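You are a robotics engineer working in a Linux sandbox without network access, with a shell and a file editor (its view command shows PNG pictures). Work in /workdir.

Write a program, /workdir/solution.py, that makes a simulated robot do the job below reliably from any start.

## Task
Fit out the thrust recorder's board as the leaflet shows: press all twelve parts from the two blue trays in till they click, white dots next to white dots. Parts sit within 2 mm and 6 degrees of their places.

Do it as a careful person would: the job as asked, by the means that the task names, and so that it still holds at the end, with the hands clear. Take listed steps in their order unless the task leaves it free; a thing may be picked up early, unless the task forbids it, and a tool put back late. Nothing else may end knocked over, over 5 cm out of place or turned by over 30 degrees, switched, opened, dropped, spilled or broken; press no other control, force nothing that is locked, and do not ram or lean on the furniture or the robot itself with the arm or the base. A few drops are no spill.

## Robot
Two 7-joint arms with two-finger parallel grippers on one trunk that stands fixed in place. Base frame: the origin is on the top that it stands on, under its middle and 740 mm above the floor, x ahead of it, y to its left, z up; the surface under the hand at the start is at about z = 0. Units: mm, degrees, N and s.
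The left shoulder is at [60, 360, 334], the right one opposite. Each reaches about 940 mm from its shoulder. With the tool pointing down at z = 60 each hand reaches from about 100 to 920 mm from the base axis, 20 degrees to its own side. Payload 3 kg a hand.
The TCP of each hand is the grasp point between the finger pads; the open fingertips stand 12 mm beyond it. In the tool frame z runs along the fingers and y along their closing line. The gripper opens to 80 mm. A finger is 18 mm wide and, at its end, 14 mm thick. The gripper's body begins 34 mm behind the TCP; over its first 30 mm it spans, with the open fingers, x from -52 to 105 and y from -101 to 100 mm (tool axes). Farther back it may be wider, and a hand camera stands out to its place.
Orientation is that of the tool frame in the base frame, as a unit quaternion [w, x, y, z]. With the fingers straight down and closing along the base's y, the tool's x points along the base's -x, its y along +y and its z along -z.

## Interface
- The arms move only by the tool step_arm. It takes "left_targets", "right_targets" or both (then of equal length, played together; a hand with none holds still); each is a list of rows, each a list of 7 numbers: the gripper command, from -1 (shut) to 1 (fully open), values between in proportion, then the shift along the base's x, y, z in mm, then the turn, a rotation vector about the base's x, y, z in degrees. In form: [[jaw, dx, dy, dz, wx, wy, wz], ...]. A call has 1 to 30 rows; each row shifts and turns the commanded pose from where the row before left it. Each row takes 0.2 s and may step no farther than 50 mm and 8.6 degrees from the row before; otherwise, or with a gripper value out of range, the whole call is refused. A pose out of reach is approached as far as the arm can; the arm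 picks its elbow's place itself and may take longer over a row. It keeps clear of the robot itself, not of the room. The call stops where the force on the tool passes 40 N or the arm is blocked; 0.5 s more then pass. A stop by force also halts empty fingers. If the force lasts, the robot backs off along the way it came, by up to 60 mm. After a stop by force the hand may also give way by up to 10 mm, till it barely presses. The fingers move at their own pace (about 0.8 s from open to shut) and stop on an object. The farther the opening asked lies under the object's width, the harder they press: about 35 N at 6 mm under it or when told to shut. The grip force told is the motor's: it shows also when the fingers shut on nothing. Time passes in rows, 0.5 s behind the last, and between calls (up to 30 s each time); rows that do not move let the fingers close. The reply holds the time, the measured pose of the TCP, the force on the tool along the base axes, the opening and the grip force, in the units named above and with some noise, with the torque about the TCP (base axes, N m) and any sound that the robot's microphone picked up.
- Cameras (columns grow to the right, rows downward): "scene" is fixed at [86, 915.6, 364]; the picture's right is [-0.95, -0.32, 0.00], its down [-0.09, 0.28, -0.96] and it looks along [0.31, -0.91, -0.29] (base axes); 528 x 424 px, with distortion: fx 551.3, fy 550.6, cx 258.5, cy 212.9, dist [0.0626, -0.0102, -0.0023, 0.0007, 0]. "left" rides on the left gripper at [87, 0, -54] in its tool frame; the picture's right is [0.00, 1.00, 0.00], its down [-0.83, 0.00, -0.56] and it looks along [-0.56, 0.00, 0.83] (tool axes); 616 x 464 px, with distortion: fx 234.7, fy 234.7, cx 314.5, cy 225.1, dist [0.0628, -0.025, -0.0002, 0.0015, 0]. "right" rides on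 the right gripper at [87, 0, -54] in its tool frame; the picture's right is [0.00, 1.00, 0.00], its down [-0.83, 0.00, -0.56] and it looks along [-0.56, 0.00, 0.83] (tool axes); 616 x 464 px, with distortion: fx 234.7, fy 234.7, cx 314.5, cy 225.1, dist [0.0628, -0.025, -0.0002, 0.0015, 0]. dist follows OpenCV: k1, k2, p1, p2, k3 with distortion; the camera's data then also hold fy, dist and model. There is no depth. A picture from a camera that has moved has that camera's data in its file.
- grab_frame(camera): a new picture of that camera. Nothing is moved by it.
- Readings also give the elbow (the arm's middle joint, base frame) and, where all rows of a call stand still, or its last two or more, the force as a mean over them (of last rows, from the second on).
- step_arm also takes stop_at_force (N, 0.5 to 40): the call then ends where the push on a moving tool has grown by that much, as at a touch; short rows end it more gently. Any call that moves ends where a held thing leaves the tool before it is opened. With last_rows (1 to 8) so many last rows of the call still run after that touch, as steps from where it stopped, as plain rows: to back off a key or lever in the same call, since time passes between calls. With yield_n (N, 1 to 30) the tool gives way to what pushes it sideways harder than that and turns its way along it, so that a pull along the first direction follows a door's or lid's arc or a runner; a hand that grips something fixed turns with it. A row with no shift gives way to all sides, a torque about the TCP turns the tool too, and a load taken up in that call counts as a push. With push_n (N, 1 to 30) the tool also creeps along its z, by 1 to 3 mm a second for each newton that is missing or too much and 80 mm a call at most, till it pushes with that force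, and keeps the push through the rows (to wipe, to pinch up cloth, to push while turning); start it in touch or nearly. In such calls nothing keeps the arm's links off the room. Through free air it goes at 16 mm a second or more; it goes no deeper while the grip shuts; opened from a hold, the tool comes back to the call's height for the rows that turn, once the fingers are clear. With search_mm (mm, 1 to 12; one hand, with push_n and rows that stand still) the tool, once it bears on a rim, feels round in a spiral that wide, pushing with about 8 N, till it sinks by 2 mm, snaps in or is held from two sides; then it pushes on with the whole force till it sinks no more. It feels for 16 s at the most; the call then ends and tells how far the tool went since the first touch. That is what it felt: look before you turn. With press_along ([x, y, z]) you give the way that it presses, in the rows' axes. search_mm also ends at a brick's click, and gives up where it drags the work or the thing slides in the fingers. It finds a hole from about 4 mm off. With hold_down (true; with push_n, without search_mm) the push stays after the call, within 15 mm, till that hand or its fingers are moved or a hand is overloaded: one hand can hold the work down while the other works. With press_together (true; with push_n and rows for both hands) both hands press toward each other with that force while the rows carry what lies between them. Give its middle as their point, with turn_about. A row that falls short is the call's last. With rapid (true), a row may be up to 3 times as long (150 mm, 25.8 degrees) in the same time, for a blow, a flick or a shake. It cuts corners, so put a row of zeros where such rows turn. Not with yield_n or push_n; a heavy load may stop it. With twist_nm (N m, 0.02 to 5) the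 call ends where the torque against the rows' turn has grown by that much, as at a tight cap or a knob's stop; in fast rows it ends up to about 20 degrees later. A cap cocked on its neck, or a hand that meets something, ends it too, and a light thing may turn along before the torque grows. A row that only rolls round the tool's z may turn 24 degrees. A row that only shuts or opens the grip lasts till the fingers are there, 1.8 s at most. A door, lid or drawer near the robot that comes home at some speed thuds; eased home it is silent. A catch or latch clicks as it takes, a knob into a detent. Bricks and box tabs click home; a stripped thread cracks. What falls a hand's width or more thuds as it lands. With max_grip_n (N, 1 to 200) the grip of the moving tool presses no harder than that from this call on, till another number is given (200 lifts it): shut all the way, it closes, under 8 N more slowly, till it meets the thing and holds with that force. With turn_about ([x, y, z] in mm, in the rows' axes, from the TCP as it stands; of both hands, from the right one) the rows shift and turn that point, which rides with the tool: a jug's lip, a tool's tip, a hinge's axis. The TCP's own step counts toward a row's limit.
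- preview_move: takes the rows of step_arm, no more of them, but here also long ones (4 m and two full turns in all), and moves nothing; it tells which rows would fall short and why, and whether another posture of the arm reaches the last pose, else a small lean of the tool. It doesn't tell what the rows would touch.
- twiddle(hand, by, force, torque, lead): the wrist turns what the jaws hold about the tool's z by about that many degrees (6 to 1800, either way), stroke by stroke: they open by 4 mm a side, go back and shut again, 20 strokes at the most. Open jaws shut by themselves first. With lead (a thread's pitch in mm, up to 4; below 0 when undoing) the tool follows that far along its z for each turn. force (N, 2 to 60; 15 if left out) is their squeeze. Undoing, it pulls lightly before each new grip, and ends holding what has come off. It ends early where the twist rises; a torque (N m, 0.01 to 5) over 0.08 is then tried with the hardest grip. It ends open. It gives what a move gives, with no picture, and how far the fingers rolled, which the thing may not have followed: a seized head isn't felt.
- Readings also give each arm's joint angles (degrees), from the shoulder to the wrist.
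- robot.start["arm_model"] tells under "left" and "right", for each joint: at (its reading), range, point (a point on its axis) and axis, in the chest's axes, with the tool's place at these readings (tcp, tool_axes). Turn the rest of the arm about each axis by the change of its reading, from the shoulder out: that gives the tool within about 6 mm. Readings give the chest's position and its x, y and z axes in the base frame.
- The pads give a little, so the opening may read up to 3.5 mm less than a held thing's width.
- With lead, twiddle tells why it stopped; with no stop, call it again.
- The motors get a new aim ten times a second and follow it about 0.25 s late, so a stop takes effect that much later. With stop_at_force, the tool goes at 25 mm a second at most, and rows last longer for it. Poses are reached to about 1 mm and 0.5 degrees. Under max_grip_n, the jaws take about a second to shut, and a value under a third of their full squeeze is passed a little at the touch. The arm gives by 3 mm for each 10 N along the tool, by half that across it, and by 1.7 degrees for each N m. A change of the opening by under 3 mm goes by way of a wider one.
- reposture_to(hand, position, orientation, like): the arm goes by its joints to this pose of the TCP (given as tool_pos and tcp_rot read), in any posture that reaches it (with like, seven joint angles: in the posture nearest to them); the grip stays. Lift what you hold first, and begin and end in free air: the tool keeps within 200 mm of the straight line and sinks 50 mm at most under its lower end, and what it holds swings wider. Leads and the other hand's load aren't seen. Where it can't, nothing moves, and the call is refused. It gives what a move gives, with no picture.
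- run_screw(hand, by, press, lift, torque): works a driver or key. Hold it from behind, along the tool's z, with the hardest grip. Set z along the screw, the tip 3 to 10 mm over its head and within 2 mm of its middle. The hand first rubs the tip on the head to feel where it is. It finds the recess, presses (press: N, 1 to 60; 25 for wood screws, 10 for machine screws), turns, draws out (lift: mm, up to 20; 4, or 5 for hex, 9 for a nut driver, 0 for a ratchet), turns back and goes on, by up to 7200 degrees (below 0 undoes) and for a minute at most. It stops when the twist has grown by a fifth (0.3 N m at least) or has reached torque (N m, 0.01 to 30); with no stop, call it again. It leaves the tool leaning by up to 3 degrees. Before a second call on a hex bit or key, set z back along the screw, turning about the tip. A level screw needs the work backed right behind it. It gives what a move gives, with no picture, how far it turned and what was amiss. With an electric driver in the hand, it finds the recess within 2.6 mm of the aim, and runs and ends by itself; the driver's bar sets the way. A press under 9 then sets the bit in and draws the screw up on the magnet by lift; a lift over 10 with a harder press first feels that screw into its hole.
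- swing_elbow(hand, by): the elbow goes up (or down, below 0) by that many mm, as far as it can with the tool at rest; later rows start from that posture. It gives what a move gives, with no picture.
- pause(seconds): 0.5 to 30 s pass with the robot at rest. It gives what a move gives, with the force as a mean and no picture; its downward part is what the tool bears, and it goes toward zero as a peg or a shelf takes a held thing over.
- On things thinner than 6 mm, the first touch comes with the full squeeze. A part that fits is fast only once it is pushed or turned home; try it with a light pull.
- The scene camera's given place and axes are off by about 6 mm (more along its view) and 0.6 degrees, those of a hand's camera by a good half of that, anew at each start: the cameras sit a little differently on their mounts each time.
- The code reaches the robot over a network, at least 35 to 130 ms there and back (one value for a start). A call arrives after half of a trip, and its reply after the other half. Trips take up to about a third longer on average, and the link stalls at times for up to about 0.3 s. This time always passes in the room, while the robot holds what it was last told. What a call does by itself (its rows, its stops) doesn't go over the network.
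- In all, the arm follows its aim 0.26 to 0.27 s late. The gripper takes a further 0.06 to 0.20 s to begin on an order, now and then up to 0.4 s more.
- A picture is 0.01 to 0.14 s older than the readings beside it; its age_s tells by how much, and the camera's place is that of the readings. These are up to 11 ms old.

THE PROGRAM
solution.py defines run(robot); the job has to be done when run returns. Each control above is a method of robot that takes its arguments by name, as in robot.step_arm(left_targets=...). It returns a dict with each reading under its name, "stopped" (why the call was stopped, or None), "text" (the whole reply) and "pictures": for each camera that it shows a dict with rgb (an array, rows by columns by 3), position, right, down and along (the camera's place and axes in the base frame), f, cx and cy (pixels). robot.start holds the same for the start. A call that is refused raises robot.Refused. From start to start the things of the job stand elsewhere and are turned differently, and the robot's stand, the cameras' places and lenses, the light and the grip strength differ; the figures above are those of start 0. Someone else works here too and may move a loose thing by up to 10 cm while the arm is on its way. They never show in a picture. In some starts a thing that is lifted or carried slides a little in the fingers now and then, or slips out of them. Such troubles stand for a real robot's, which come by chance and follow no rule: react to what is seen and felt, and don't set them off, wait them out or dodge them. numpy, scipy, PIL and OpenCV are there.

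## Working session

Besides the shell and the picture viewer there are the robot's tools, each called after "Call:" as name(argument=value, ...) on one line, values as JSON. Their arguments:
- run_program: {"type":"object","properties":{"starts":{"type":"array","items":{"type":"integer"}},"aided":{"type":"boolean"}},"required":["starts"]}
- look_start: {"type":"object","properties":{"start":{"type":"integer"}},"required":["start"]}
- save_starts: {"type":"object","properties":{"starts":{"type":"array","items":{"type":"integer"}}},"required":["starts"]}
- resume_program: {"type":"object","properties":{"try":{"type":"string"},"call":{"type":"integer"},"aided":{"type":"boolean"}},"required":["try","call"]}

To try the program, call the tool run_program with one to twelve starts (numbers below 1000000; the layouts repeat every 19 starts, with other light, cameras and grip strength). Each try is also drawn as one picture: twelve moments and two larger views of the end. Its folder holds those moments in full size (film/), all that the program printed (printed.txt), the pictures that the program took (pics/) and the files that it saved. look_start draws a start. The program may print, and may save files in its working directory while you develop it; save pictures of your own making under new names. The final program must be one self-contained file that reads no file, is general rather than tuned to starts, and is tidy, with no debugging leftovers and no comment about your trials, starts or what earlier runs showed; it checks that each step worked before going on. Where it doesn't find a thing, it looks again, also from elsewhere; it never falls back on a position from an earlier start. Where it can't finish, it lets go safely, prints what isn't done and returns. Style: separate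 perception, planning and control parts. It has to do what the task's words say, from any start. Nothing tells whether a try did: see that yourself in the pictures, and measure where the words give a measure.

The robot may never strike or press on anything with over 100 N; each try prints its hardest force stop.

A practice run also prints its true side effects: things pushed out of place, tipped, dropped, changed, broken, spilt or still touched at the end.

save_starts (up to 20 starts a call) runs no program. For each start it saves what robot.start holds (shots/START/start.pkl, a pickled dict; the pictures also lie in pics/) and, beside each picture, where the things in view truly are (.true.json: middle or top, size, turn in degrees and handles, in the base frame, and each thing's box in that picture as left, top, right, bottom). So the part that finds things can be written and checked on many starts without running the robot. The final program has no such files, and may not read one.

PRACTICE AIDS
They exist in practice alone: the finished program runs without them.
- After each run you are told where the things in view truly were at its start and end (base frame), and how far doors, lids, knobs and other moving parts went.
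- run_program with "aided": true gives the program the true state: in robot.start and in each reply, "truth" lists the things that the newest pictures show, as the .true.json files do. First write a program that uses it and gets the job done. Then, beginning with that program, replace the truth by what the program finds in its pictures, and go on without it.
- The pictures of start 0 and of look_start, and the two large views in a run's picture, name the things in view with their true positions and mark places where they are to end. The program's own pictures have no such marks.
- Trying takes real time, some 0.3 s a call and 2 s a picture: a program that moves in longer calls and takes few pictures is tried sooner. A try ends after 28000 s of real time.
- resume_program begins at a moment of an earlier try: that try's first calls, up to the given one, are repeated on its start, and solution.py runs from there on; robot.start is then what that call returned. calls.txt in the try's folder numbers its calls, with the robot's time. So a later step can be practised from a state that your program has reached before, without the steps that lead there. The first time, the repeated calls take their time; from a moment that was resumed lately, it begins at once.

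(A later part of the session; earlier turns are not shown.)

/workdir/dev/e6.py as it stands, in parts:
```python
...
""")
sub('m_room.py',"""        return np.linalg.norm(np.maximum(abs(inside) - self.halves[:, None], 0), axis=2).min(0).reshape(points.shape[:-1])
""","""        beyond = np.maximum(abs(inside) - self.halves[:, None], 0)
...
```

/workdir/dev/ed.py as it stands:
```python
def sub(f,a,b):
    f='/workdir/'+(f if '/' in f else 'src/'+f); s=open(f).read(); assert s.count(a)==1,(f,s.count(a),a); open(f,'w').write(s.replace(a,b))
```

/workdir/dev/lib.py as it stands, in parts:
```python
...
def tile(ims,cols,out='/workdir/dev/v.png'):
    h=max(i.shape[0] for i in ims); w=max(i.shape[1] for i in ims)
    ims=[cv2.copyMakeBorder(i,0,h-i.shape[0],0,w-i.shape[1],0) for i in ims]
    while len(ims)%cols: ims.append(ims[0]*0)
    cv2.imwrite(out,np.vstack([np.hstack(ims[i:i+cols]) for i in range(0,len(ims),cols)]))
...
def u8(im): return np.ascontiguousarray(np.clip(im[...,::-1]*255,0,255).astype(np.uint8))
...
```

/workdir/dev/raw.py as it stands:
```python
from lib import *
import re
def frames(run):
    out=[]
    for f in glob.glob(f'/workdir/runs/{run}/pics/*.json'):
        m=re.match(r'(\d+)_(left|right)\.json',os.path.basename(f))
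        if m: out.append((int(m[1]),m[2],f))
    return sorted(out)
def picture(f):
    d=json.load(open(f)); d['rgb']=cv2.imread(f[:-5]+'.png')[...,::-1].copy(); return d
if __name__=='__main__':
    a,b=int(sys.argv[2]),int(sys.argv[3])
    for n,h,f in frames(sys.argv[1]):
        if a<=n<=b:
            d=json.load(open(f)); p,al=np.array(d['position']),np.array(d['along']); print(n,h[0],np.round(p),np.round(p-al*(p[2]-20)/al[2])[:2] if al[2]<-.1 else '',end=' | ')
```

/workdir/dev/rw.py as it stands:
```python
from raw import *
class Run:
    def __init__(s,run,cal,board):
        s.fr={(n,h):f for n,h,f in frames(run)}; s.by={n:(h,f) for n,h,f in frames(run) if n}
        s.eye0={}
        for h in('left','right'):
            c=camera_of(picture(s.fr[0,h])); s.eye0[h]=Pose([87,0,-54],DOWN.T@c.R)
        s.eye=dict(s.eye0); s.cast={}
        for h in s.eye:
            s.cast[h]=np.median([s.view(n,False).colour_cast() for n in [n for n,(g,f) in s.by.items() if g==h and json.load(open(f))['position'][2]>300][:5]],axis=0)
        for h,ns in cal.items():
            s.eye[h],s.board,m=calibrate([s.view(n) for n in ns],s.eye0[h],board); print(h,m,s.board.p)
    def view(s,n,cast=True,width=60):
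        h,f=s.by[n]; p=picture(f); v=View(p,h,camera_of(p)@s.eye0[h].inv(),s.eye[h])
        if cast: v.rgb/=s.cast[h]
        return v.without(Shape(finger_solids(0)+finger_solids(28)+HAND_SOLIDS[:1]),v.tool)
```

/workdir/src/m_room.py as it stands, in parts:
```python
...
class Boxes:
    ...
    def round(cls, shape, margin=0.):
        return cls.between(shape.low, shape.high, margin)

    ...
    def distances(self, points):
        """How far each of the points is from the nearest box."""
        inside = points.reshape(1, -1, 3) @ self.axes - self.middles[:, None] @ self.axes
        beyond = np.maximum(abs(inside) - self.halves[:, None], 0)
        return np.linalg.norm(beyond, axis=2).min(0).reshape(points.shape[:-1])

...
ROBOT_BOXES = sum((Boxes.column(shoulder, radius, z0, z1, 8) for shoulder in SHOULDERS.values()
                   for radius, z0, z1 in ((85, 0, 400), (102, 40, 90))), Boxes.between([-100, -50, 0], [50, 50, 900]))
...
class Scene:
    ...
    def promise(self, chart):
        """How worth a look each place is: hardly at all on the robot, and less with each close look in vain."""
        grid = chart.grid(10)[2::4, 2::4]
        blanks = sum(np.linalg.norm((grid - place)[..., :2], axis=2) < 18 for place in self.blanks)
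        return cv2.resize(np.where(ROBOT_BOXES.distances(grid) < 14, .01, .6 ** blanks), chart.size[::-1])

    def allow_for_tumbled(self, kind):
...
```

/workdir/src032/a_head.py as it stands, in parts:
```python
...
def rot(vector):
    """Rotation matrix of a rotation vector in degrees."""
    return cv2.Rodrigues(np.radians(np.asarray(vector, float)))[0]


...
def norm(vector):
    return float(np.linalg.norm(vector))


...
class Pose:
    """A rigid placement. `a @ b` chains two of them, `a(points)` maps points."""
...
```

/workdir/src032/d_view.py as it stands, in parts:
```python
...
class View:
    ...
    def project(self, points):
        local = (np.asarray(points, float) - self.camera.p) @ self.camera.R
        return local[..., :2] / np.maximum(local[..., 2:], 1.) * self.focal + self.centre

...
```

```bash
cd /workdir/runs; for r in 026_start134 026_start148 026_start161 027_start153 027_start170 023_start116 023_start117; do echo == $r; grep -B3 -A1 "force on the tool passed" $r/log.txt | cut -c1-200; done; cd ..; python3 - <<'E'
import re
for s in (380,382,391,392,393):
    L=open(f'runs/032_start{s}/calls.txt').read().splitlines()
    print(s,[l for l in L if len(l.split())>4][:5])
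E
```

```text
== 026_start134
   8 make_safe done 
  19 search_board 0.50 [339. -86.   0.] -3 
  19 search_board 0.38 [343. -79.   0.] -3 
  52    stop row 7 (right hand): the force on the tool passed its limit at 40 N (the readings are from after the stop)
  54 feel_table_height 0.60 
== 026_start148
  52    stop row 7 (right hand): TOUCH
  54 feel_table_height 0.40 
  54 calibrate 6 views [ 83.54   1.11 -51.67] [-26.98 -26.88  87.69] board [361.59 102.78   0.31] -5.9 misfit 0.80 (18s)
  94    stop row 7 (left hand): the force on the tool passed its limit at 40 N (the readings are from after the stop)
  96 feel_table_height 0.40 
--
 579 grip w 18.4/19.0 F [ 0.3 -1.5 -0.4] 
 588 fit_grip [ 0.1 -0.  -0.3 -0.   0.1  0.3] marks [700, -111] TRUE d[-0.4  0.3 -0.5] dyaw -1 tilt 0 
 588 follow_board True 0.54 [ 0.2 -0.2  0.1 -0. ] 
 597    stop row 3 (left hand): the force on the tool passed its limit at 40 N (the readings are from after the stop)
 597    heard: snap
== 026_start161
 757 grip w 41.0/42.0 F [-0.2  0.1  0.2] 
 766 fit_grip [ 0.   0.6 -0.3 -0.   0.  -0.3] marks [-120, 56] TRUE d[-0.1  1.1  0.3] dyaw 1 tilt 0 
 766 follow_board True 0.59 [ 0.4 -0.2  0.1  0. ] 
 780    stop row 3 (right hand): the force on the tool passed its limit at 40 N (the readings are from after the stop)
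 781 press False h1.5 [282.5 110.8  35.3] y-183 t0 6.9/1 6.1/0 5.6/1 4.7/4 3.7/5 3.4/7 3.3/9 3.1/12 1.5/0 1.5/0 side [0.1 0.1] F [ 0. -1.] 
== 027_start153
   9 make_safe done 
  20 search_board 0.47 [335. -77.   0.] -3 
  20 search_board 0.36 [339. -83.   0.] -3 
  53    stop row 8 (right hand): the force on the tool passed its limit at 40 N (the readings are from after the stop)
  55 feel_table_height 0.70 
== 027_start170
  29 search_board 0.20 [ 565. -273.    0.] -120 
  29 search_board 0.21 [ 561. -387.    0.] -116 
  29 search_board 0.36 [394. 237.   0.] -106 
  62    stop row 8 (left hand): the force on the tool passed its limit at 40 N (the readings are from after the stop)
  64 feel_table_height 0.60 
== 023_start116
 922 fit_offered [-0.  -0.3 -0.2  0.5  0.4 -1. ] facing 0 dot 2261 TRUE d[0.1 0.4 0. ] dyaw -2 tilt 45 
 924 ease_in short -0.4 off [-1.2 -0.3  0.4] F [-0.4 -0.1  1.8] 
 926 grip w 20.6/21.0 F [-2.7 -0.8  1.5] 
 928    stop row 3 (right hand): the force on the tool passed its limit at 40 N (the readings are from after the stop)
 928 !!! SETBACK in hand_over the left hand did not get where it was sent (stopped in row 3 (right hand): the force on the tool passed its limit at 40 N (the readings are from after the stop); the com
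 933 swing [ 64.   2.  -0. 158.  -0.  21. -25.] off [-12.   0.  12.  -0.  -1.   0.   1.] 
== 023_start117
   8 make_safe done 
  19 search_board 0.41 [334. -77.   0.] -84 
  19 search_board 0.36 [341. -76.   0.] -84 
  49    stop row 8 (right hand): the force on the tool passed its limit at 40 N (the readings are from after the stop)
  51 feel_table_height 0.50 
380 []
382 []
391 []
392 []
393 []
```

```bash
cd /workdir/dev; python3 - <<'E'
from ed import sub
sub('m_room.py', """hardly at all on the robot, and less with each close look in vain.""", """hardly at all on the robot, and less where a close look was in vain.""")
sub('m_room.py', """        blanks = sum(np.linalg.norm((grid - place)[..., :2], axis=2) < 18 for place in self.blanks)
        return cv2.resize(np.where(ROBOT_BOXES.distances(grid) < 14, .01, .6 ** blanks), chart.size[::-1])
""", """        blanks = sum(np.linalg.norm((grid - place)[..., :2], axis=2) < 18 for place in self.blanks)
        return cv2.resize(np.select([ROBOT_BOXES.distances(grid) < 14, blanks > 0], [.01, .5], 1), chart.size[::-1])
""")
E
awk 'length>120' ../src/*.py; export OMP_NUM_THREADS=1; python3 raw.py 032_start388 0 520
```

```text
0 l [394. -57. 308.] [590. -57.] | 0 r [ 399. -477.  324.] [ 605. -477.] | 14 l [390.  79. 340.] [391.  79.] | 22 r [390. -80. 339.] [391. -78.] | 27 r [368. -23. 172.] [373. -21.] | 30 r [ 272. -147.  140.] [ 378. -121.] | 37 r [343. -40. 167.] [368. -85.] | 40 r [ 325. -115.  173.] [ 334. -118.] | 47 r [293. -93. 152.] [351. -25.] | 51 r [ 363. -114.  167.] [364. -63.] | 71 l [367. -25. 172.] [373. -27.] | 75 l [271. -95. 140.] [ 374. -129.] | 82 l [365. -35. 167.] [361. -86.] | 85 l [ 321. -114.  173.] [ 327. -124.] | 92 l [268. -56. 153.] [353. -31.] | 95 l [ 339. -107.  168.] [367. -64.] | 115 l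 [239. 148. 339.] [242. 149.] | 120 l [389. 165. 340.] [389. 164.] | 124 l [390. 335. 339.] [389. 337.] | 132 r [390.  -3. 340.] [390.  -3.] | 137 r [ 390. -143.  340.] [ 391. -143.] | 141 r [ 240. -150.  339.] [ 243. -150.] | 146 r [ 391. -313.  340.] [ 391. -313.] | 150 r [ 390. -483.  339.] [ 392. -483.] | 159 l [ 284. -243.  139.] [ 258. -228.] | 163 l [ 351. -185.  103.] [ 294. -185.] | 172 l [ 274. -153.  117.] [ 277. -220.] | 191 l [323.  -4. 115.] [388.  -9.] | 209 l [324.  -3. 132.] [400.  -9.] | 215 l [376. 279. 138.] [406. 279.] | 224 l [379. 360. 112.] [379. 297.] | 228 l [405. 359. 118.] [384. 296.] | 246 l [335. 223. 116.] [330. 157.] | 253 l [327. 143. 139.] [327. 113.] | 256 l [329. 239.  93.] [329. 163.] | 264 l [244. 147. 118.] [310. 141.] | 283 l [320. -49. 116.] [385. -54.] | 298 l [320. -47. 131.] [396. -54.] | 304 l [ 216. -226.  137.] [ 242. -241.] | 311 l [ 140. -228.  107.] [ 199. -229.] | 320 l [ 306. -230.  117.] [ 240. -230.] | 341 l [354.  31. 339.] [355.  31.] | 346 l [240. 166. 339.] [240. 165.] | 349 l [353. 200. 338.] [355. 203.] | 353 l [355. 370. 339.] [354. 372.] | 360 r [ 355. -108.  340.] [ 356. -108.] | 363 r [ 241. -134.  340.] [ 243. -134.] | 367 r [ 355. -278.  340.] [ 356. -277.] | 372 r [ 355. -449.  340.] [ 354. -449.] | 380 l [ 245. -232.  139.] [ 260. -258.] | 383 l [ 163. -185.   87.] [ 224. -220.] | 388 l [ 232. -151.  113.] [ 244. -212.] | 403 l [256.  24. 109.] [252. -37.] | 414 l [249. -57. 135.] [250. -87.] | 417 l [251.  37.  88.] [251. -33.] | 423 l [389. 130. 339.] [390. 132.] | 427 l [240. 132. 339.] [240. 130.] | 432 l [389. 300. 339.] [391. 300.] | 439 r [390. -39. 339.] [391. -39.] | 443 r [ 240. -168.  340.] [ 241. -168.] | 447 r [ 390. -178.  339.] [ 391. -180.] | 451 r [ 390. -348.  340.] [ 392. -349.] | 456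 r [ 390. -518.  339.] [ 391. -519.] | 465 l [505. 315. 138.] [520. 289.] | 468 l [422. 361.  93.] [488. 323.] | 471 l [504. 296. 139.] [520. 270.] | 474 l [458. 377.  94.] [496. 310.] | 481 l [512. 146. 139.] [482. 146.] | 484 l [573. 201. 107.] [481. 201.] | 488 l [521. 304. 139.] [495. 289.] | 491 l [568. 388.  93.] [529. 322.] | 501 l [404.  66. 339.] [407.  66.] | 505 l [240. 184. 339.] [241. 184.] | 509 l [404. 235. 339.] [406. 235.] | 513 l [404. 405. 339.] [405. 405.] | 
```

```bash
cd /workdir/dev; export OMP_NUM_THREADS=1; python3 raw.py 032_start388 513 640; cat > t388.py <<'E'
from rw import *
R=Run('032_start388',{'right':[27,30,37,40,47,51],'left':[71,75,82,85,92,95]},Pose([362,-73,0],rot(Z*-94)))
ims=[]
for n,p in [(304,(220,-227)),(311,(220,-227)),(320,(220,-227)),(380,(245,-232)),(383,(245,-232)),(388,(245,-232)),(403,(250,-55)),(414,(250,-57)),(417,(250,-57)),(443,(250,-57)),(439,(250,-57)),(427,(250,-57))]:
    v=R.view(n); c,r=np.round(v.project(np.array([*p,8.]))).astype(int); k=45 if v.camera.p[2]>300 else 70
    im=u8(v.rgb[max(r-k,0):r+k,max(c-k,0):c+k]); 
    if im.size: ims.append(cv2.resize(im,(320,320),interpolation=cv2.INTER_CUBIC))
tile(ims,4)
E
python3 t388.py
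```

```text
513 l [404. 405. 339.] [405. 405.] | 521 r [405. -74. 340.] [407. -75.] | 525 r [ 241. -114.  339.] [ 242. -114.] | 529 r [ 405. -243.  340.] [ 406. -243.] | 534 r [ 406. -414.  340.] [ 406. -413.] | 543 l [525. 418. 140.] [540. 392.] | 549 l [448. 414. 112.] [510. 414.] | 555 l [354.  97. 339.] [354.  95.] | 558 l [239. 113. 338.] [239. 114.] | 562 l [354. 265. 340.] [355. 265.] | 569 r [355. -74. 340.] [356. -72.] | 573 r [ 240. -185.  339.] [ 241. -185.] | 576 r [ 356. -213.  340.] [ 357. -213.] | 580 r [ 355. -384.  340.] [ 357. -384.] | 585 r [ 355. -554.  340.] [ 357. -554.] | 590 r [270.  64. 140.] [254.  90.] | 596 r [221. -11.  87.] [255.  50.] | 609 l [267. 159. 112.] [267.  96.] | 630 l [240. 149. 339.] [241. 149.] | 634 l [390. 166. 339.] [390. 165.] | 638 l [388. 335. 338.] [392. 336.] | right 1.119063072182436 [362.46 -73.01  -0.05]
left 1.1278435089253964 [361.48 -74.06  -0.17]
```

View /workdir/dev/v.png

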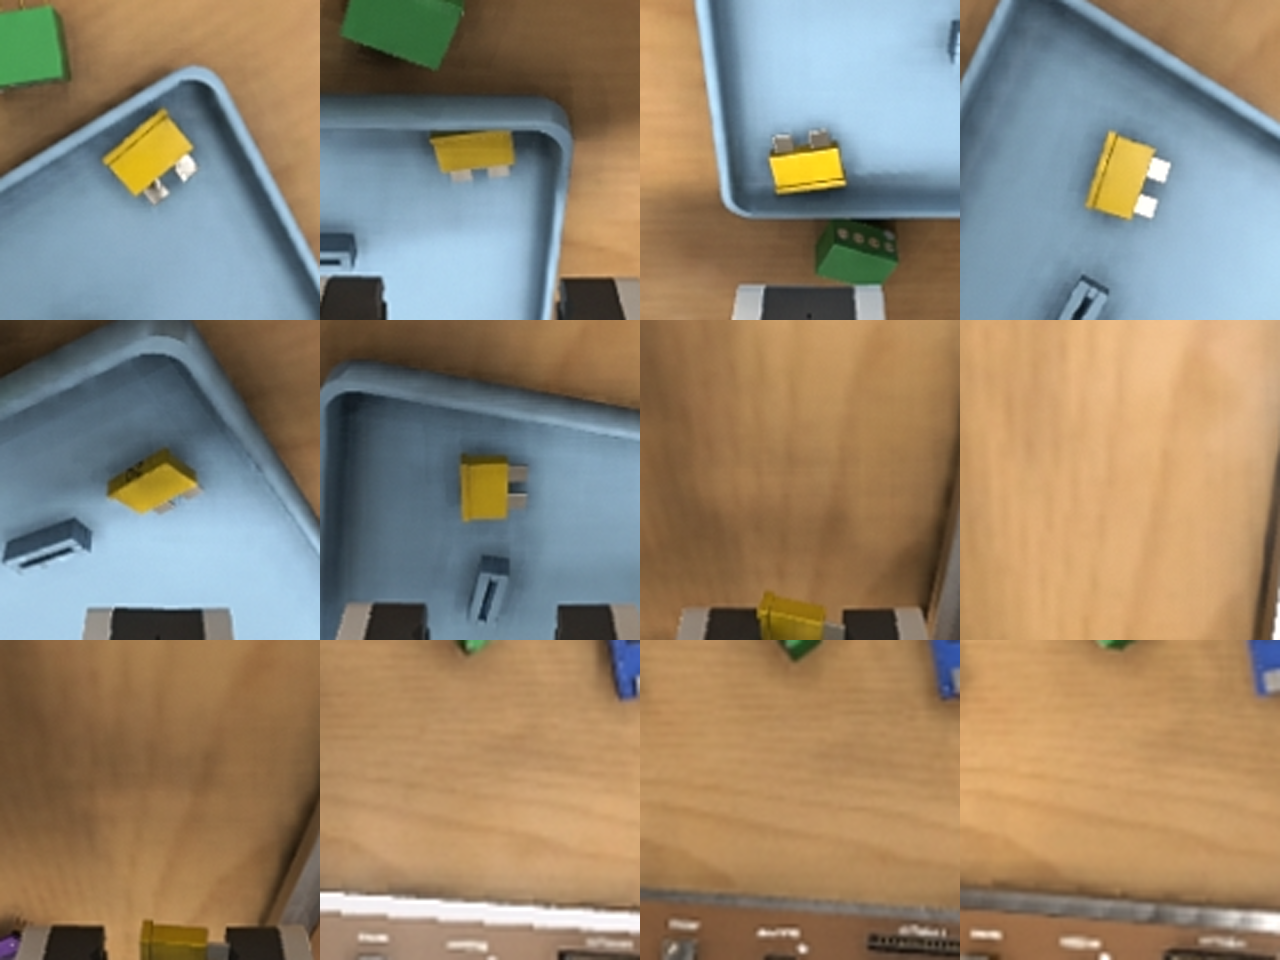

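```bash
cd /workdir/dev; export OMP_NUM_THREADS=1; sed -n 388,424p ../runs/032_start388/calls.txt | tr '\n' ';'; cat > t388.py <<'E'
from raw import *
ims=[]
for n,h,f in frames('032_start388'):
    if h=='left' and 388<=n<=630 or n in(590,596):
        im=cv2.imread(f[:-5]+'.png')[170:290,245:385]; im=cv2.resize(im,(256,220),interpolation=cv2.INTER_CUBIC); cv2.putText(im,str(n),(2,14),0,.5,(255,255,255),1); ims.append(im)
tile(ims,5)
E
python3 t388.py; cat ../src/p_plans.py
```

```text
388 445.9 s step_arm;389 446.0 s grab_frame;390 448.6 s reposture_to;391 448.7 s preview_move;392 450.6 s step_arm;393 452.8 s reposture_to;394 452.9 s preview_move;395 454.1 s step_arm;396 454.1 s grab_frame;397 456.1 s reposture_to;398 456.1 s preview_move;399 457.3 s step_arm;400 457.4 s grab_frame;401 459.0 s reposture_to;402 459.0 s preview_move;403 460.2 s step_arm;404 460.3 s grab_frame;405 461.9 s reposture_to;406 462.0 s preview_move;407 463.2 s step_arm;408 463.3 s grab_frame;409 464.6 s reposture_to;410 466.1 s reposture_to;411 466.2 s preview_move;412 467.4 s step_arm;413 467.5 s grab_frame;414 473.7 s reposture_to;415 473.8 s preview_move;416 475.0 s step_arm;417 477.2 s reposture_to;418 478.8 s reposture_to;419 478.9 s preview_move;420 480.3 s step_arm;421 480.3 s grab_frame;422 480.8 s preview_move;423 483.0 s step_arm;424 483.0 s grab_frame;

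# ======================================================================================================================
# Planning: what to do with a part. Each function gives its choices, the best first; the arm's reach is asked later.
# ======================================================================================================================

def approach(tool):
    """The poses by which a hand leaves a part that it has gripped: straight up, then back along its fingers."""
    lifted = tool.shifted(16 * Z)
    return [lifted, lifted.shifted(26 * unit(Z - tool.R[:, 2]))]


def way_down(tool):
    """The poses by which a hand comes down to a part: from where it may come to any way, to where it grips."""
    return approach(tool)[::-1] + [tool]


def room_for(tool, opening, obstacles, floor=0.):
    """How much room the open hand has at a pose and on its way there; below zero if it would touch something."""
    body = hand_boxes(opening)
    if body.at(tool).bottom() < floor + .3:
        return -1.
    room = body.at(tool).gap(obstacles)
    return room if room < 0 else min([room] + [body.at(pose).gap(obstacles) for pose in approach(tool)])


def tightness(room):
    return np.inf if room < .4 else max(0., 3 - room) * .7


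def pick_choices(scene, part, options):
    """Those of the holds that a hand can take on a part where it lies: (cost, hand, hold)."""
    obstacles, floor = scene.obstacles(part), lowest(part.kind, part.pose)
    choices, counts = [], collections.Counter()
    for hold in options:
        tool, turn = part.pose @ hold.tool, tuple(hold.tool.R.round(2).flat)
        strains = {hand: strain(hand, tool) for hand in SHOULDERS}
        if counts[turn] < 6 and min(strains.values()) < np.inf and tool.R[2, 2] < -.5:
            cost = hold.cost + tightness(room_for(tool, hold.opening, obstacles, floor))
            if cost < np.inf and hand_boxes(round(hold.least_width)).at(tool).gap(obstacles) < 0:
                continue  # something stands between a finger and the part
            counts[turn] += cost < np.inf
            choices += [(cost + strains[hand], hand, hold) for hand in SHOULDERS if cost + strains[hand] < np.inf]
    return sorted(choices, key=first)


def one_of_each_turn(choices):
    """The best choice for each hand and each way of turning it."""
    best = {}
    for choice in sorted(choices, key=first):
        best.setdefault((choice[1], *choice[2].tool.R.round(2).flat), choice)
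    return [choice[1:] for choice in best.values()]


def seat_choices(scene, socket, hand, grip, opening, coming_from=None):
    """The poses of the part, in the board's frame, at which a hand with that grip can seat it: (cost, pose)."""
    obstacles = scene.obstacles(socket)
    choices = []
    for spin in socket.kind.spins():
        seat = socket.seat @ Pose(R=spin)
        tool = scene.board @ seat @ grip.inv()
        cost = strain(hand, tool)
        if cost < np.inf:
            swing = abs(wrist_turn(hand, tool) - wrist_turn(hand, coming_from or tool))
            choices.append((cost + swing / 150 + tightness(room_for(tool, opening, obstacles) + .5), seat))
    return sorted((choice for choice in choices if choice[0] < np.inf), key=first)


def direct_plans(scene, part, socket, liked):
    """Ways for one hand to take an upright part and seat it: (hand, hold, the tool's pose at the socket)."""
    plans = []
    for cost, hand, hold in pick_choices(scene, part, holds(part.kind, Z, (0, 12, -12), 3))[:60]:
        for more, seat in seat_choices(scene, socket, hand, hold.tool.inv(), hold.letting_go)[:1]:
            plans.append((cost + more + .7 * (hand != liked), hand, hold, scene.board @ seat @ hold.tool))
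    return one_of_each_turn(plans)[:12]


def can_meet(hand, hold, meeting, obstacles):
    """Whether a hand's wrist turns far enough to hold a part at a pose in mid-air, and it has room to draw back."""
    tool, sweep = meeting @ hold.tool, hand_boxes(hold.opening) + HAND_BOXES.at(Pose([-20, 0, -80]))
    return abs(wrist_turn(hand, tool)) < WRIST_RANGE and sweep.at(tool).gap(obstacles) > 8


def handover_plans(scene, part, socket):
    """Ways to turn a part pins-down between the hands: (first hand, its hold, the other's, where they meet, seats)."""
    pairs = dict(handover_holds(part.kind, upper_side(part.kind, part.pose)))
    obstacles, plans = scene.obstacles(part), []
    for cost, hand, giver in pick_choices(scene, part, list(pairs)):
        taker, other = pairs[giver], other_hand(hand)
        seats = seat_choices(scene, socket, other, taker.tool.inv(), taker.letting_go)[:1]
        if not seats and not (part.kind.is_flat or part.kind.is_round or part.kind is RELAY):
            continue
        meetings = (meeting for meeting in meeting_poses(hand, giver, taker)
                    if can_meet(hand, giver, meeting, obstacles) and can_meet(other, taker, meeting, obstacles))
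        ends = [scene.board @ seat @ taker.tool for _, seat in seats]
        for rank, meeting in enumerate(itertools.islice(meetings, 0, 24, 3)):
            plans.append((cost + (seats[0][0] if seats else 4) + rank, hand, giver, taker, meeting, ends))
    return [plan[1:] for plan in sorted(plans, key=first)[:40]]


def move_plans(scene, part):
    """Any way at all to take a part, so as to put it down where there is more room: (hand, hold)."""
    options = holds(part.kind, upper_side(part.kind, part.pose), (0, 12, -12, 22, -22, 33, -33, 45, -45, 56, -56), 13)
    return one_of_each_turn(pick_choices(scene, part, options))[:30]


@functools.lru_cache(maxsize=None)
def table_spots():
    """Places on the table, each with how awkward it is for the two arms."""
    spots = [np.array([x, y, 0.]) for x, y in itertools.product(range(170, 530, 20), range(-460, 470, 20))]
    return [(sum(easiest_strain(hand, spot) for hand in SHOULDERS), spot) for spot in spots]


def free_spots(obstacles, radius, near):
    """Places, some way apart, where a part of that radius leaves room for fingers and hand; the handiest first."""
    choices = [(cost + norm((spot - near)[:2]) / 300 + more, spot, beside, above) for cost, spot in table_spots()
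               for more, beside, above in ((0, 24, 115), (2.5, 17, 90), (5, 9, 60))]
    taken = []
    for _, spot, beside, above in sorted(choices, key=first):
        if all(norm(spot - other) > 30 for other in taken):
            if (Boxes.column(spot, radius + beside, 0, 50) + Boxes.column(spot, above, 55, 130)).gap(obstacles, 1.) > 0:
                taken.append(spot)
                yield spot


def resting_tools(scene, hand, tool, kind, grip, hold):
    """Poses of the tool at which a held part lies level at a roomy place, with the side up that the hand came from."""
    rest = least_turn(hold.side, Z) if hold.side[2] > -.7 else rot(X * 180)
    obstacles = scene.obstacles()
    for spot in itertools.islice(free_spots(obstacles, kind.radius, tool.p), 25):
        choices = []
        for turn in range(0, 360, 45):
            lying = Pose(R=rot(Z * (heading(scene.board.R[:, 0]) + turn)) @ rest)
            rise = scene.floor_at(spot) - lowest(kind, lying)
            goal = lying.shifted(spot - lying(kind.shape.middle) * FLAT[:3] + rise * Z) @ grip.inv()
            if room_for(goal, hold.letting_go + 6, obstacles, -5) > 3:
                choices.append((strain(hand, goal) + abs(wrist_turn(hand, goal)) / 100 + abs(wrap(turn)) / 200, goal))
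        yield from (goal for cost, goal in sorted(choices, key=first)[:2] if cost < np.inf)


def rocking_ways(tool, obstacles):
    """Ways that turn the hand to and fro about its axes, farther and farther, as long as its body keeps clear."""
    for angle, axis in itertools.product(range(5, 17), tool.R.T):
        turned = [tool.nudged(np.r_[0, 0, 0, sign * angle * axis]) for sign in (1, 1, -1, -1)]
        yield [pose for pose in turned
               if HAND_BOXES.at(pose).gap(obstacles) > 2 and HAND_BOXES.at(pose).bottom() > TRAY_RIM_Z] + [tool]


def stands_on_edge(part):
    return part.kind.is_flat and abs(upper_side(part.kind, part.pose)[2]) < .7


def stands_on_end(part):
    return part.kind is FUSE and abs(part.pose.R[2, 0]) > .7


def drag_shifts(part, obstacles):
    """Short shifts that would tip a part off its edge or end, or bring it to more room, away from the shoulders."""
    away = min(((part.place - shoulder) * FLAT[:3] for shoulder in SHOULDERS.values()), key=norm)
    shifts = []
    for turn in range(0, 360, 15):
        shift = rot(Z * turn) @ X * 28
        rooms = [part.boxes().at(Pose(share * shift)).gap(obstacles, 20.) for share in (0, .3, .6, 1)]
        onto_pins = -part.pose.R[:, 2] @ shift * stands_on_edge(part)
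        tipping = 4 * abs(onto_pins) + onto_pins + 4 * abs(part.pose.R[:, 1] @ shift) * stands_on_end(part)
        if min(rooms[1:]) > min(rooms[0], 1.) - .5:
            shifts.append((rooms[-1] + unit(away) @ shift * (norm(away) < 270) + tipping, shift))
    return [shift for _, shift in sorted(shifts, key=first, reverse=True)]


def touches():
    """Ways to set the shut fingertips, or one open one, on something: (cost, opening, the pose on the origin)."""
    for yaw, tilt, roll, finger in itertools.product(range(0, 360, 15), (0, 25, -25, -45, -56), (0, 12, -12, 25, -25),
                                                     (0, 1, -1)):
        turn, half = hand_turn(yaw, tilt, roll), FINGER_THICKNESS / (1 + abs(finger))
        middle = FINGER_REACH * Z + finger * (FULL_OPENING / 2 + half) * Y
        tips = rectangle(middle, FINGER_WIDTH / 2 * X, half * Y) @ turn.T
        if finger * turn[2, 1] < .01:
            yield (abs(tilt) / 15 + abs(roll) / 8 + abs(finger), FULL_OPENING * abs(finger),
                   Pose(-tips[tips[:, 2] < tips[:, 2].min() + 1].mean(0), turn))


def drag_plans(scene, part):
    """Ways to draw a part along under the fingertips: (hand, opening, the tool's pose on the part, the shift)."""
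    obstacles = scene.obstacles(part)
    with_floors = obstacles + Boxes.between(TRAY.low[0], TRAY.high[0]).at(*scene.trays)
    middle = np.r_[part.pose(part.kind.body.mean(0))[:2], part.pose(part.kind.shape.corners)[:, 2].max()]
    plans, shifts = [], drag_shifts(part, obstacles)[:3]
    for (cost, opening, touch), (rank, shift), ahead in itertools.product(touches(), enumerate(shifts), (0, 3, 6)):
        tool = touch.shifted(middle + ahead * unit(shift))
        plans += [(cost + rank / 2 + ahead / 4 + strain(hand, tool), hand, opening, tool, shift) for hand in SHOULDERS]
    open_plans = ((hand, opening, tool, shift) for cost, hand, opening, tool, shift in sorted(plans, key=first)
                  if cost < np.inf
                  and all(room_for(pose, opening, with_floors) > .5 for pose in (tool, tool.shifted(shift))))
    return itertools.islice(open_plans, 120)


def pushing_tools(scene, socket, hand, top):
    """Poses at which the shut fingertips rest on the middle of a socket's place, at that height above the table."""
    obstacles, choices = scene.obstacles(socket), []
    for turn in range(0, 360, 90):
        tool = scene.board @ Pose([*socket.seat.p[:2], top + FINGER_REACH], hand_turn(turn))
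        choices.append((strain(hand, tool) + tightness(room_for(tool, 0, obstacles)) + turn % 180 / 30, tool))
    return [tool for cost, tool in sorted(choices, key=first) if cost < np.inf]
```

View /workdir/dev/v.png

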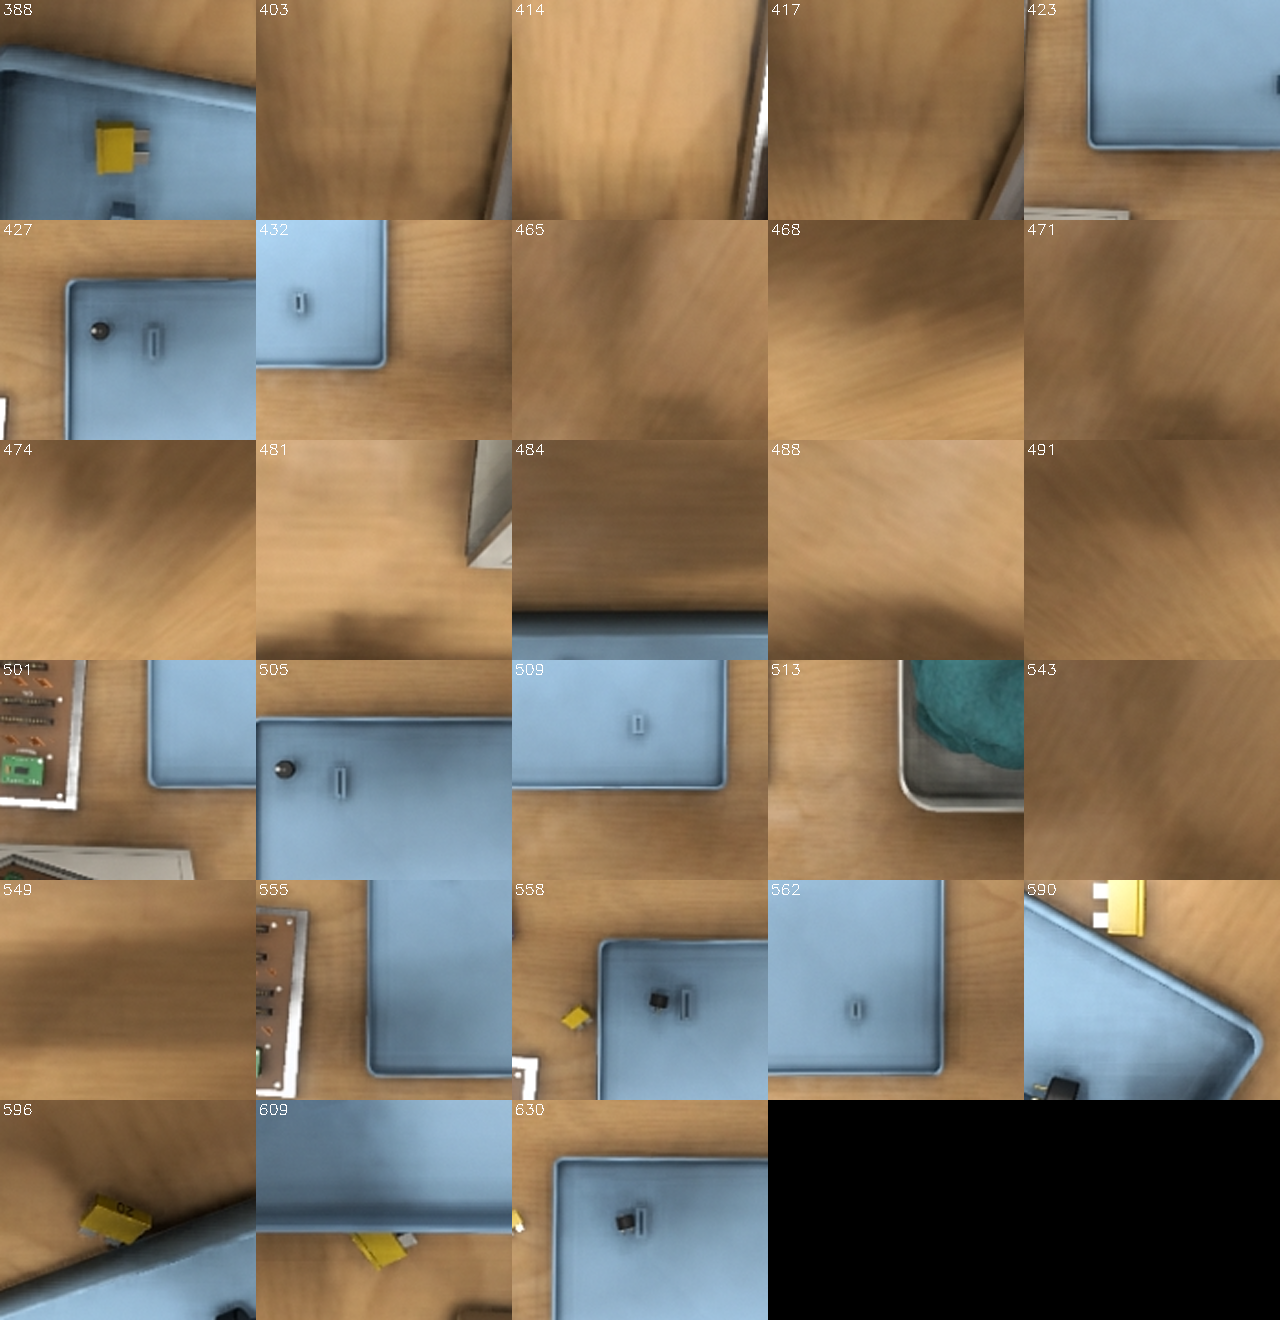

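```bash
cd /workdir/dev; export OMP_NUM_THREADS=1; sed -i 's/\[170:290,245:385\]/[270:350,265:365]/; s/(256,220)/(250,200)/; s/388<=n<=630 or n in(590,596)/388<=n<=562/' t388.py; python3 t388.py
```

```text
(no output)
```

View /workdir/dev/v.png

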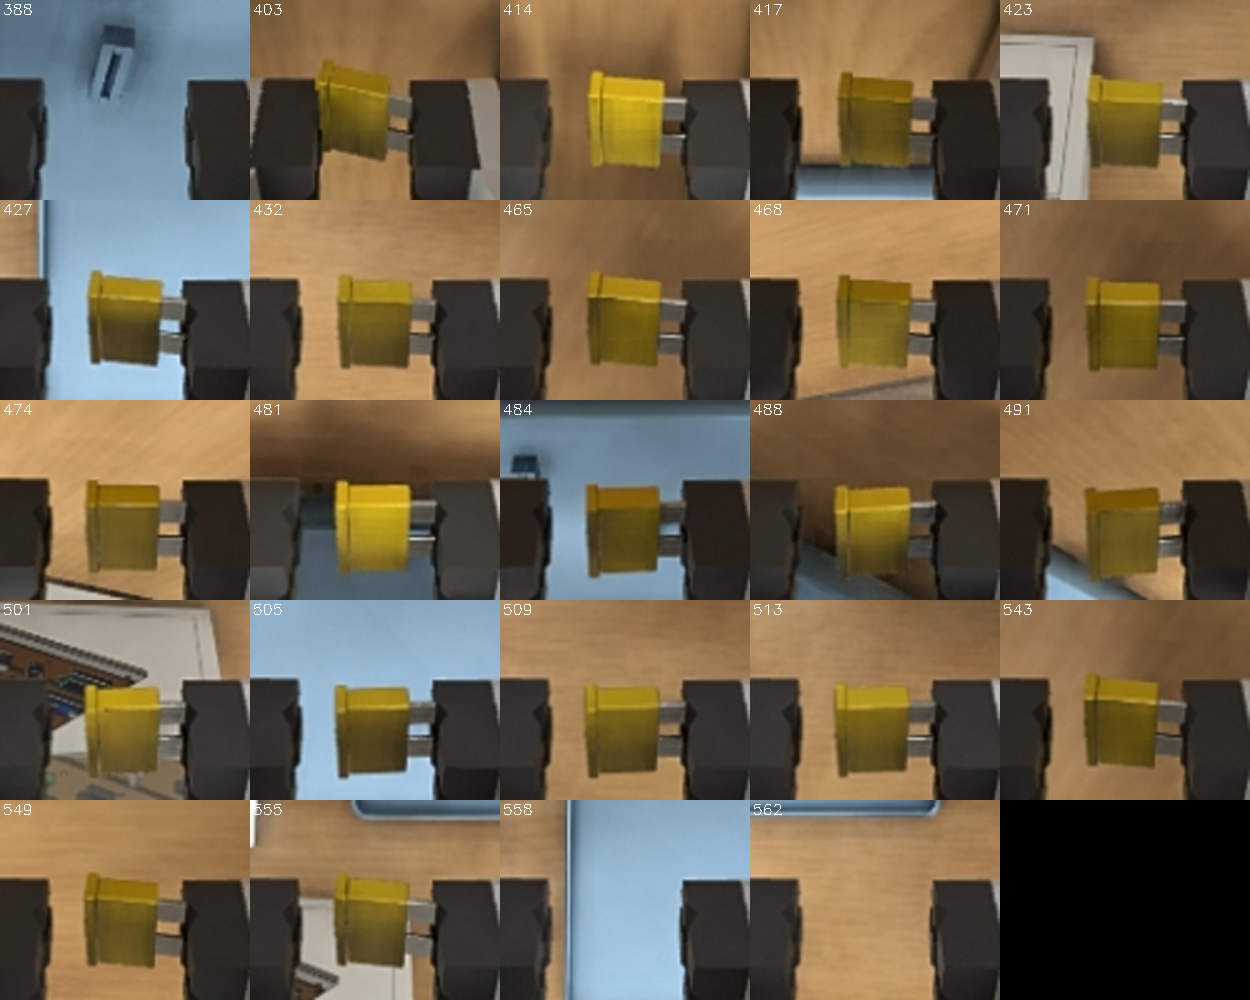

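```bash
cd /workdir/runs; for f in 02[0-9]*/log.txt 03*/log.txt; do awk -v f=$f '/=====/{on=($3=="FUSE")} on&&/ pick | drag |put_down|SETBACK/{s=s" | "substr($0,6,95); if($0~/put_down| drag /)p=1} END{if(p)print f,s}' $f; done | sed 's/  */ /g; s/in part//g' | cut -c1-420; sed -n 40,75p ../src/c_things.py; grep -n "least_width\|\.pins" ../src/*.py
```

```text
020_start78/log.txt | drag right [ 366.5 -178.5 21.1] y75 t0 [-19.8 -19.8 0. ] | pick right [ 339. -208.2 17.1] y49 t0  [ 0. 10.4 1.3] open 27 cost 0.0
020_start79/log.txt | pick left [ 264.6 -444.1 21.6] y-127 t22  [-5.6 0. 21.5] open 13 cost 4.1 | put_down [310. 134. 13.] | pick left [316.2 134.3 17. ] y-173 t0  [ 0. 10.4 1.3] open 27 cost 0.0
020_start82/log.txt | pick left [ 237.7 -291.2 17.1] y-146 t0  [ 0. 10.4 17.4] open 27 cost 2.0 | put_down [ 309. -170. 26.] | pick right [ 311.7 -171.1 20.9] y-256 t0  [ 0. 10.4 1.3] open 27 cost 0.0 | !!! SETBACK in pick the fingers met something above the fuse
020_start85/log.txt | pick left [ 191.1 -254. 22.2] y-15 t33  [ 4.1 -0. 22. ] open 13 cost 5.0 | put_down [211. 13. 8.] | pick left [193.5 14.6 13. ] y-4 t0  [ 0. 10.4 1.3] open 27 cost 0.0
020_start91/log.txt | drag left [276.4 -61.5 21.3] y-105 t0 [14. 24.25 0. ] | pick right [294.9 -36.1 17.1] y-238 t0  [ 0. 10.4 8.6] open 25 cost 4.0 | put_down [350. -99. 7.] | pick right [357.7 -99.3 17.1] y-186 t0  [ 0. 10.4 1.3] open 27 cost 0.0
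023_start116/log.txt | pick right [ 360.1 -186.2 17.1] y50 t0  [ 0. 10.4 1.3] open 23 cost 1.3 | !!! SETBACK in hand_over the left hand met something before the fuse | put_down [370. 194. 17.] | pick right [375.5 189.1 17.2] y-227 t0  [ 0. 10.4 1.3] open 27 cost 0.0
023_start117/log.txt | !!! SETBACK in try_travel the right hand did not get where it was sent (stopped in row 4 (right | pick left [ 264.9 -444.1 21.8] y-127 t22  [-5.6 0. 21.5] open 13 cost 4.1 | put_down [311. 134. 13.] | pick left [320.4 134. 17.2] y-172 t0  [ 0. 10.4 1.3] open 27 cost 0.0 | !!! SETBACK in hand_over the right hand met something before the fuse | put_down [331. 134. 7.] | pick left [329.2 141.6 17.
023_start120/log.txt | pick left [ 237.8 -290.8 17.3] y-146 t0  [ 0. 10.4 17.4] open 27 cost 2.0 | put_down [ 250. -190. 15.] | pick left [ 248.8 -197.4 17.2] y87 t0  [ 0. 10.4 1.3] open 27 cost 0.0 | !!! SETBACK in seat the fuse does not go in as it is held | !!! SETBACK in put_down there is no room to put the fuse down | !!! SETBACK in put_down there is no room to put the fuse down | !!! SETBACK in put_down there i
023_start123/log.txt | pick left [ 194. -254.5 28.7] y-195 t33  [ 1.1 0. 28.4] open 13 cost 6.2 | !!! SETBACK in confirm the fuse is no longer where it was | pick left [ 192.3 -252.8 26.2] y-16 t37  [ 4.1 -0. 25.7] open 13 cost 6.0 | put_down [209. 14. 8.] | pick left [219.9 20.4 13. ] y-131 t0  [ 0. 10.4 14.4] open 27 cost 1.2 | put_down [210. 14. 3.] | pick left [215.6 18.8 12.8] y-137 t0  [ 0. 10.4 1.3] open 27 co
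023_start124/log.txt | pick left [ 214.3 -194.2 19.2] y-169 t0  [-9.5 0. 11.4] open 13 cost 0.0 | put_down [ 251. -106. 11.] | pick right [ 250.8 -109.6 19.3] y-267 t0  [-9.5 0. 11.4] open 13 cost 0.0 | put_down [ 249. -105. 10.] | pick right [ 249.4 -107.5 18.9] y-268 t0  [-9.5 0. 11.4] open 13 cost 0.0 | put_down [ 250. -106. 10.] | pick right [ 250.5 -108.3 19.1] y-268 t0  [-9.5 0. 11.4] open 13 cost 0.0 | put_dow
025_start136/log.txt | pick left [ 265.1 -444. 21.6] y-127 t22  [-5.6 0. 21.5] open 13 cost 4.1 | put_down [310. 141. 13.] | pick left [318.7 141.4 17.2] y-173 t0  [ 0. 10.4 1.3] open 27 cost 0.0
025_start139/log.txt | pick left [ 237.6 -291.2 17.3] y-146 t0  [ 0. 10.4 17.4] open 27 cost 2.0 | put_down [289. -60. 3.] | pick right [288.8 -66.7 13.6] y83 t0  [ 0. 10.4 1.3] open 27 cost 0.0
025_start142/log.txt | pick left [ 194.1 -254.6 28.6] y-195 t33  [ 1.1 0. 28.4] open 13 cost 6.2 | !!! SETBACK in confirm the fuse is not seen where it was | pick left [ 194. -254.5 25.9] y-16 t33  [ 1.1 -0. 25.7] open 13 cost 5.2 | put_down [210. 19. 9.] | pick left [209.7 19.4 19. ] y-47 t0  [ 0. 0. 19.] open 13 cost 0.0
025_start143/log.txt | pick left [ 214.3 -194.3 19. ] y-170 t0  [-9.5 0. 11.4] open 13 cost 0.0 | put_down [ 229. -100. 10.] | drag left [ 229. -102.6 31.3] y-120 t0 [28. 0. 0.] | pick left [237.3 -92.4 13.1] y-84 t0  [ 0. 10.4 1.3] open 27 cost 0.0
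026_start148/log.txt | drag left [276. -61.4 21.2] y-105 t0 [14. 24.25 0. ] | pick right [297. -35.4 17.2] y-237 t0  [ 0. 10.4 8.6] open 25 cost 4.0 | put_down [ 349. -101. 7.] | pick right [ 355.6 -101.5 17.1] y-186 t0  [ 0. 10.4 1.3] open 27 cost 0.0
026_start155/log.txt | pick left [ 264.7 -444. 21.8] y-127 t22  [-5.6 0. 21.5] open 13 cost 4.1 | put_down [310. 140. 13.] | pick left [305.7 138.5 17.1] y6 t0  [ 0. 10.4 1.3] open 27 cost 0.0
026_start158/log.txt | pick left [ 237.7 -291. 17.2] y-146 t0  [ 0. 10.4 17.4] open 27 cost 2.0 | put_down [ 431. -300. 3.] | pick right [ 435.7 -305.3 13.1] y-227 t0  [ 0. 10.4 1.3] open 27 cost 0.0
026_start161/log.txt | pick left [ 192.3 -252.7 26.4] y-17 t38  [ 4.1 -0. 25.7] open 13 cost 6.0 | put_down [210. 18. 9.] | pick left [215.7 22.3 12.9] y-138 t0  [ 0. 10.4 1.3] open 27 cost 0.0
026_start327/log.txt | pick right [ 390.3 -162.4 16.9] y-16 t0  [ 0. 10.4 1.3] open 27 cost 0.0 | !!! SETBACK in seat the fuse does not go in as it is held | put_down [250. -21. 7.] | pick left [250.3 -13.6 13. ] y-90 t0  [ 0. 10.4 1.3] open 27 cost 0.0
def pins(count, pitch, rows):
    return [block('pin', (k - (count - 1) / 2) * pitch, y, .7, .7, 0, PIN_LENGTH, plain=True)
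            for k in range(count) for y in rows]


def dotted(solid, x, y, rise=0.):
    return solid.mark('dot', circle(x, y, solid.high[2] + rise, 1.75), Z)


def module(name, colour, length, width, pin_count, fittings):
    rows = (2.5 - width / 2, width / 2 - 2.5)
    solids = pins(pin_count, 2.54, rows)
    solids += [block('black', 0, y, length - 5, 2.5, PIN_LENGTH, 7.5, plain=True) for y in rows]
    solids += [dotted(block(colour, 0, 0, length - .1, width - .1, 7.5, 9.1), 2.4 - length / 2, 2.3 - width / 2)]
    solids += [block(material, x, 0, a, b, 9.1, 9.1 + rise) for material, x, a, b, rise in fittings]
    return Kind(name, colour, solids, (length, width, 7.5, 9.1))


def buzzer_body():
    return dotted(drum('black', 0, 0, 6.8, 5.3, 14.9), *BUZZER_DOT[:2], .45).mark('metal', circle(0, 0, 15, 1.2), Z)


def plug_body():
    body = dotted(block('green', 0, 0, 20.8, 11.6, 5, 19.8), -8.1, -3.6)
    for x in (np.arange(4) - 1.5) * 5.1:
        body.mark('green', circle(x, 1.4, 19.8, 1.9), Z)
        body.mark('hole', rectangle([x, -5.8, 10.9], 1.55 * X, 2.15 * Z), -Y)
    return body


AMPLIFIER = module('amplifier', 'green', 30, 20, 9, [('black', 0, 10, 5.1, 1.6), ('tan', 10, 3.1, 6, 1.5)])
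CURRENT = module('current module', 'red', 26, 18, 8, [('black', 2, 10.4, 8.2, 3.5), ('metal', 10, 3, 8, 1.8)])
CLOCK = module('clock module', 'purple', 24, 22, 7, [('metal', 2, 13.1, 11.9, 3.4)])
DISPLAY = module('display', 'teal', 42, 26, 14, [('glass', 1.6, 33.5, 15.7, 2.3)])
PROCESSOR = module('processor', 'blue', 44, 19, 15,
                   [('metal', -17.8, 8, 7.6, 3.8), ('black', 2.9, 7, 7, 1.2), ('white', 12.9, 4, 5, 2)])
../src/c_things.py:26:        self.pins = [(solid.low + solid.high) / 2 for solid in solids if solid.faces[0][2][0] == 'pin']
../src/o_holds.py:13:    def __init__(self, side, tool, least_width, width, play, cost):
../src/o_holds.py:15:        self.least_width, self.width = least_width, width  # these differ where the fuse's blades may meet a finger
../src/o_holds.py:51:    if abs(line[2]) > .7 and not kind.pins:
../src/o_holds.py:58:    if abs(line[2]) > .7 and kind.pins:
../src/o_holds.py:59:        above_pins = extent(kind, side) - max(side[:2] @ pin[:2] for pin in kind.pins) - 1.8
../src/p_plans.py:40:            if cost < np.inf and hand_boxes(round(hold.least_width)).at(tool).gap(obstacles) < 0:
../src/r_arm.py:185:        if not max(hold.least_width - 3.5, self.EMPTY_WIDTH) < self.width < hold.width + 1.5:
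```

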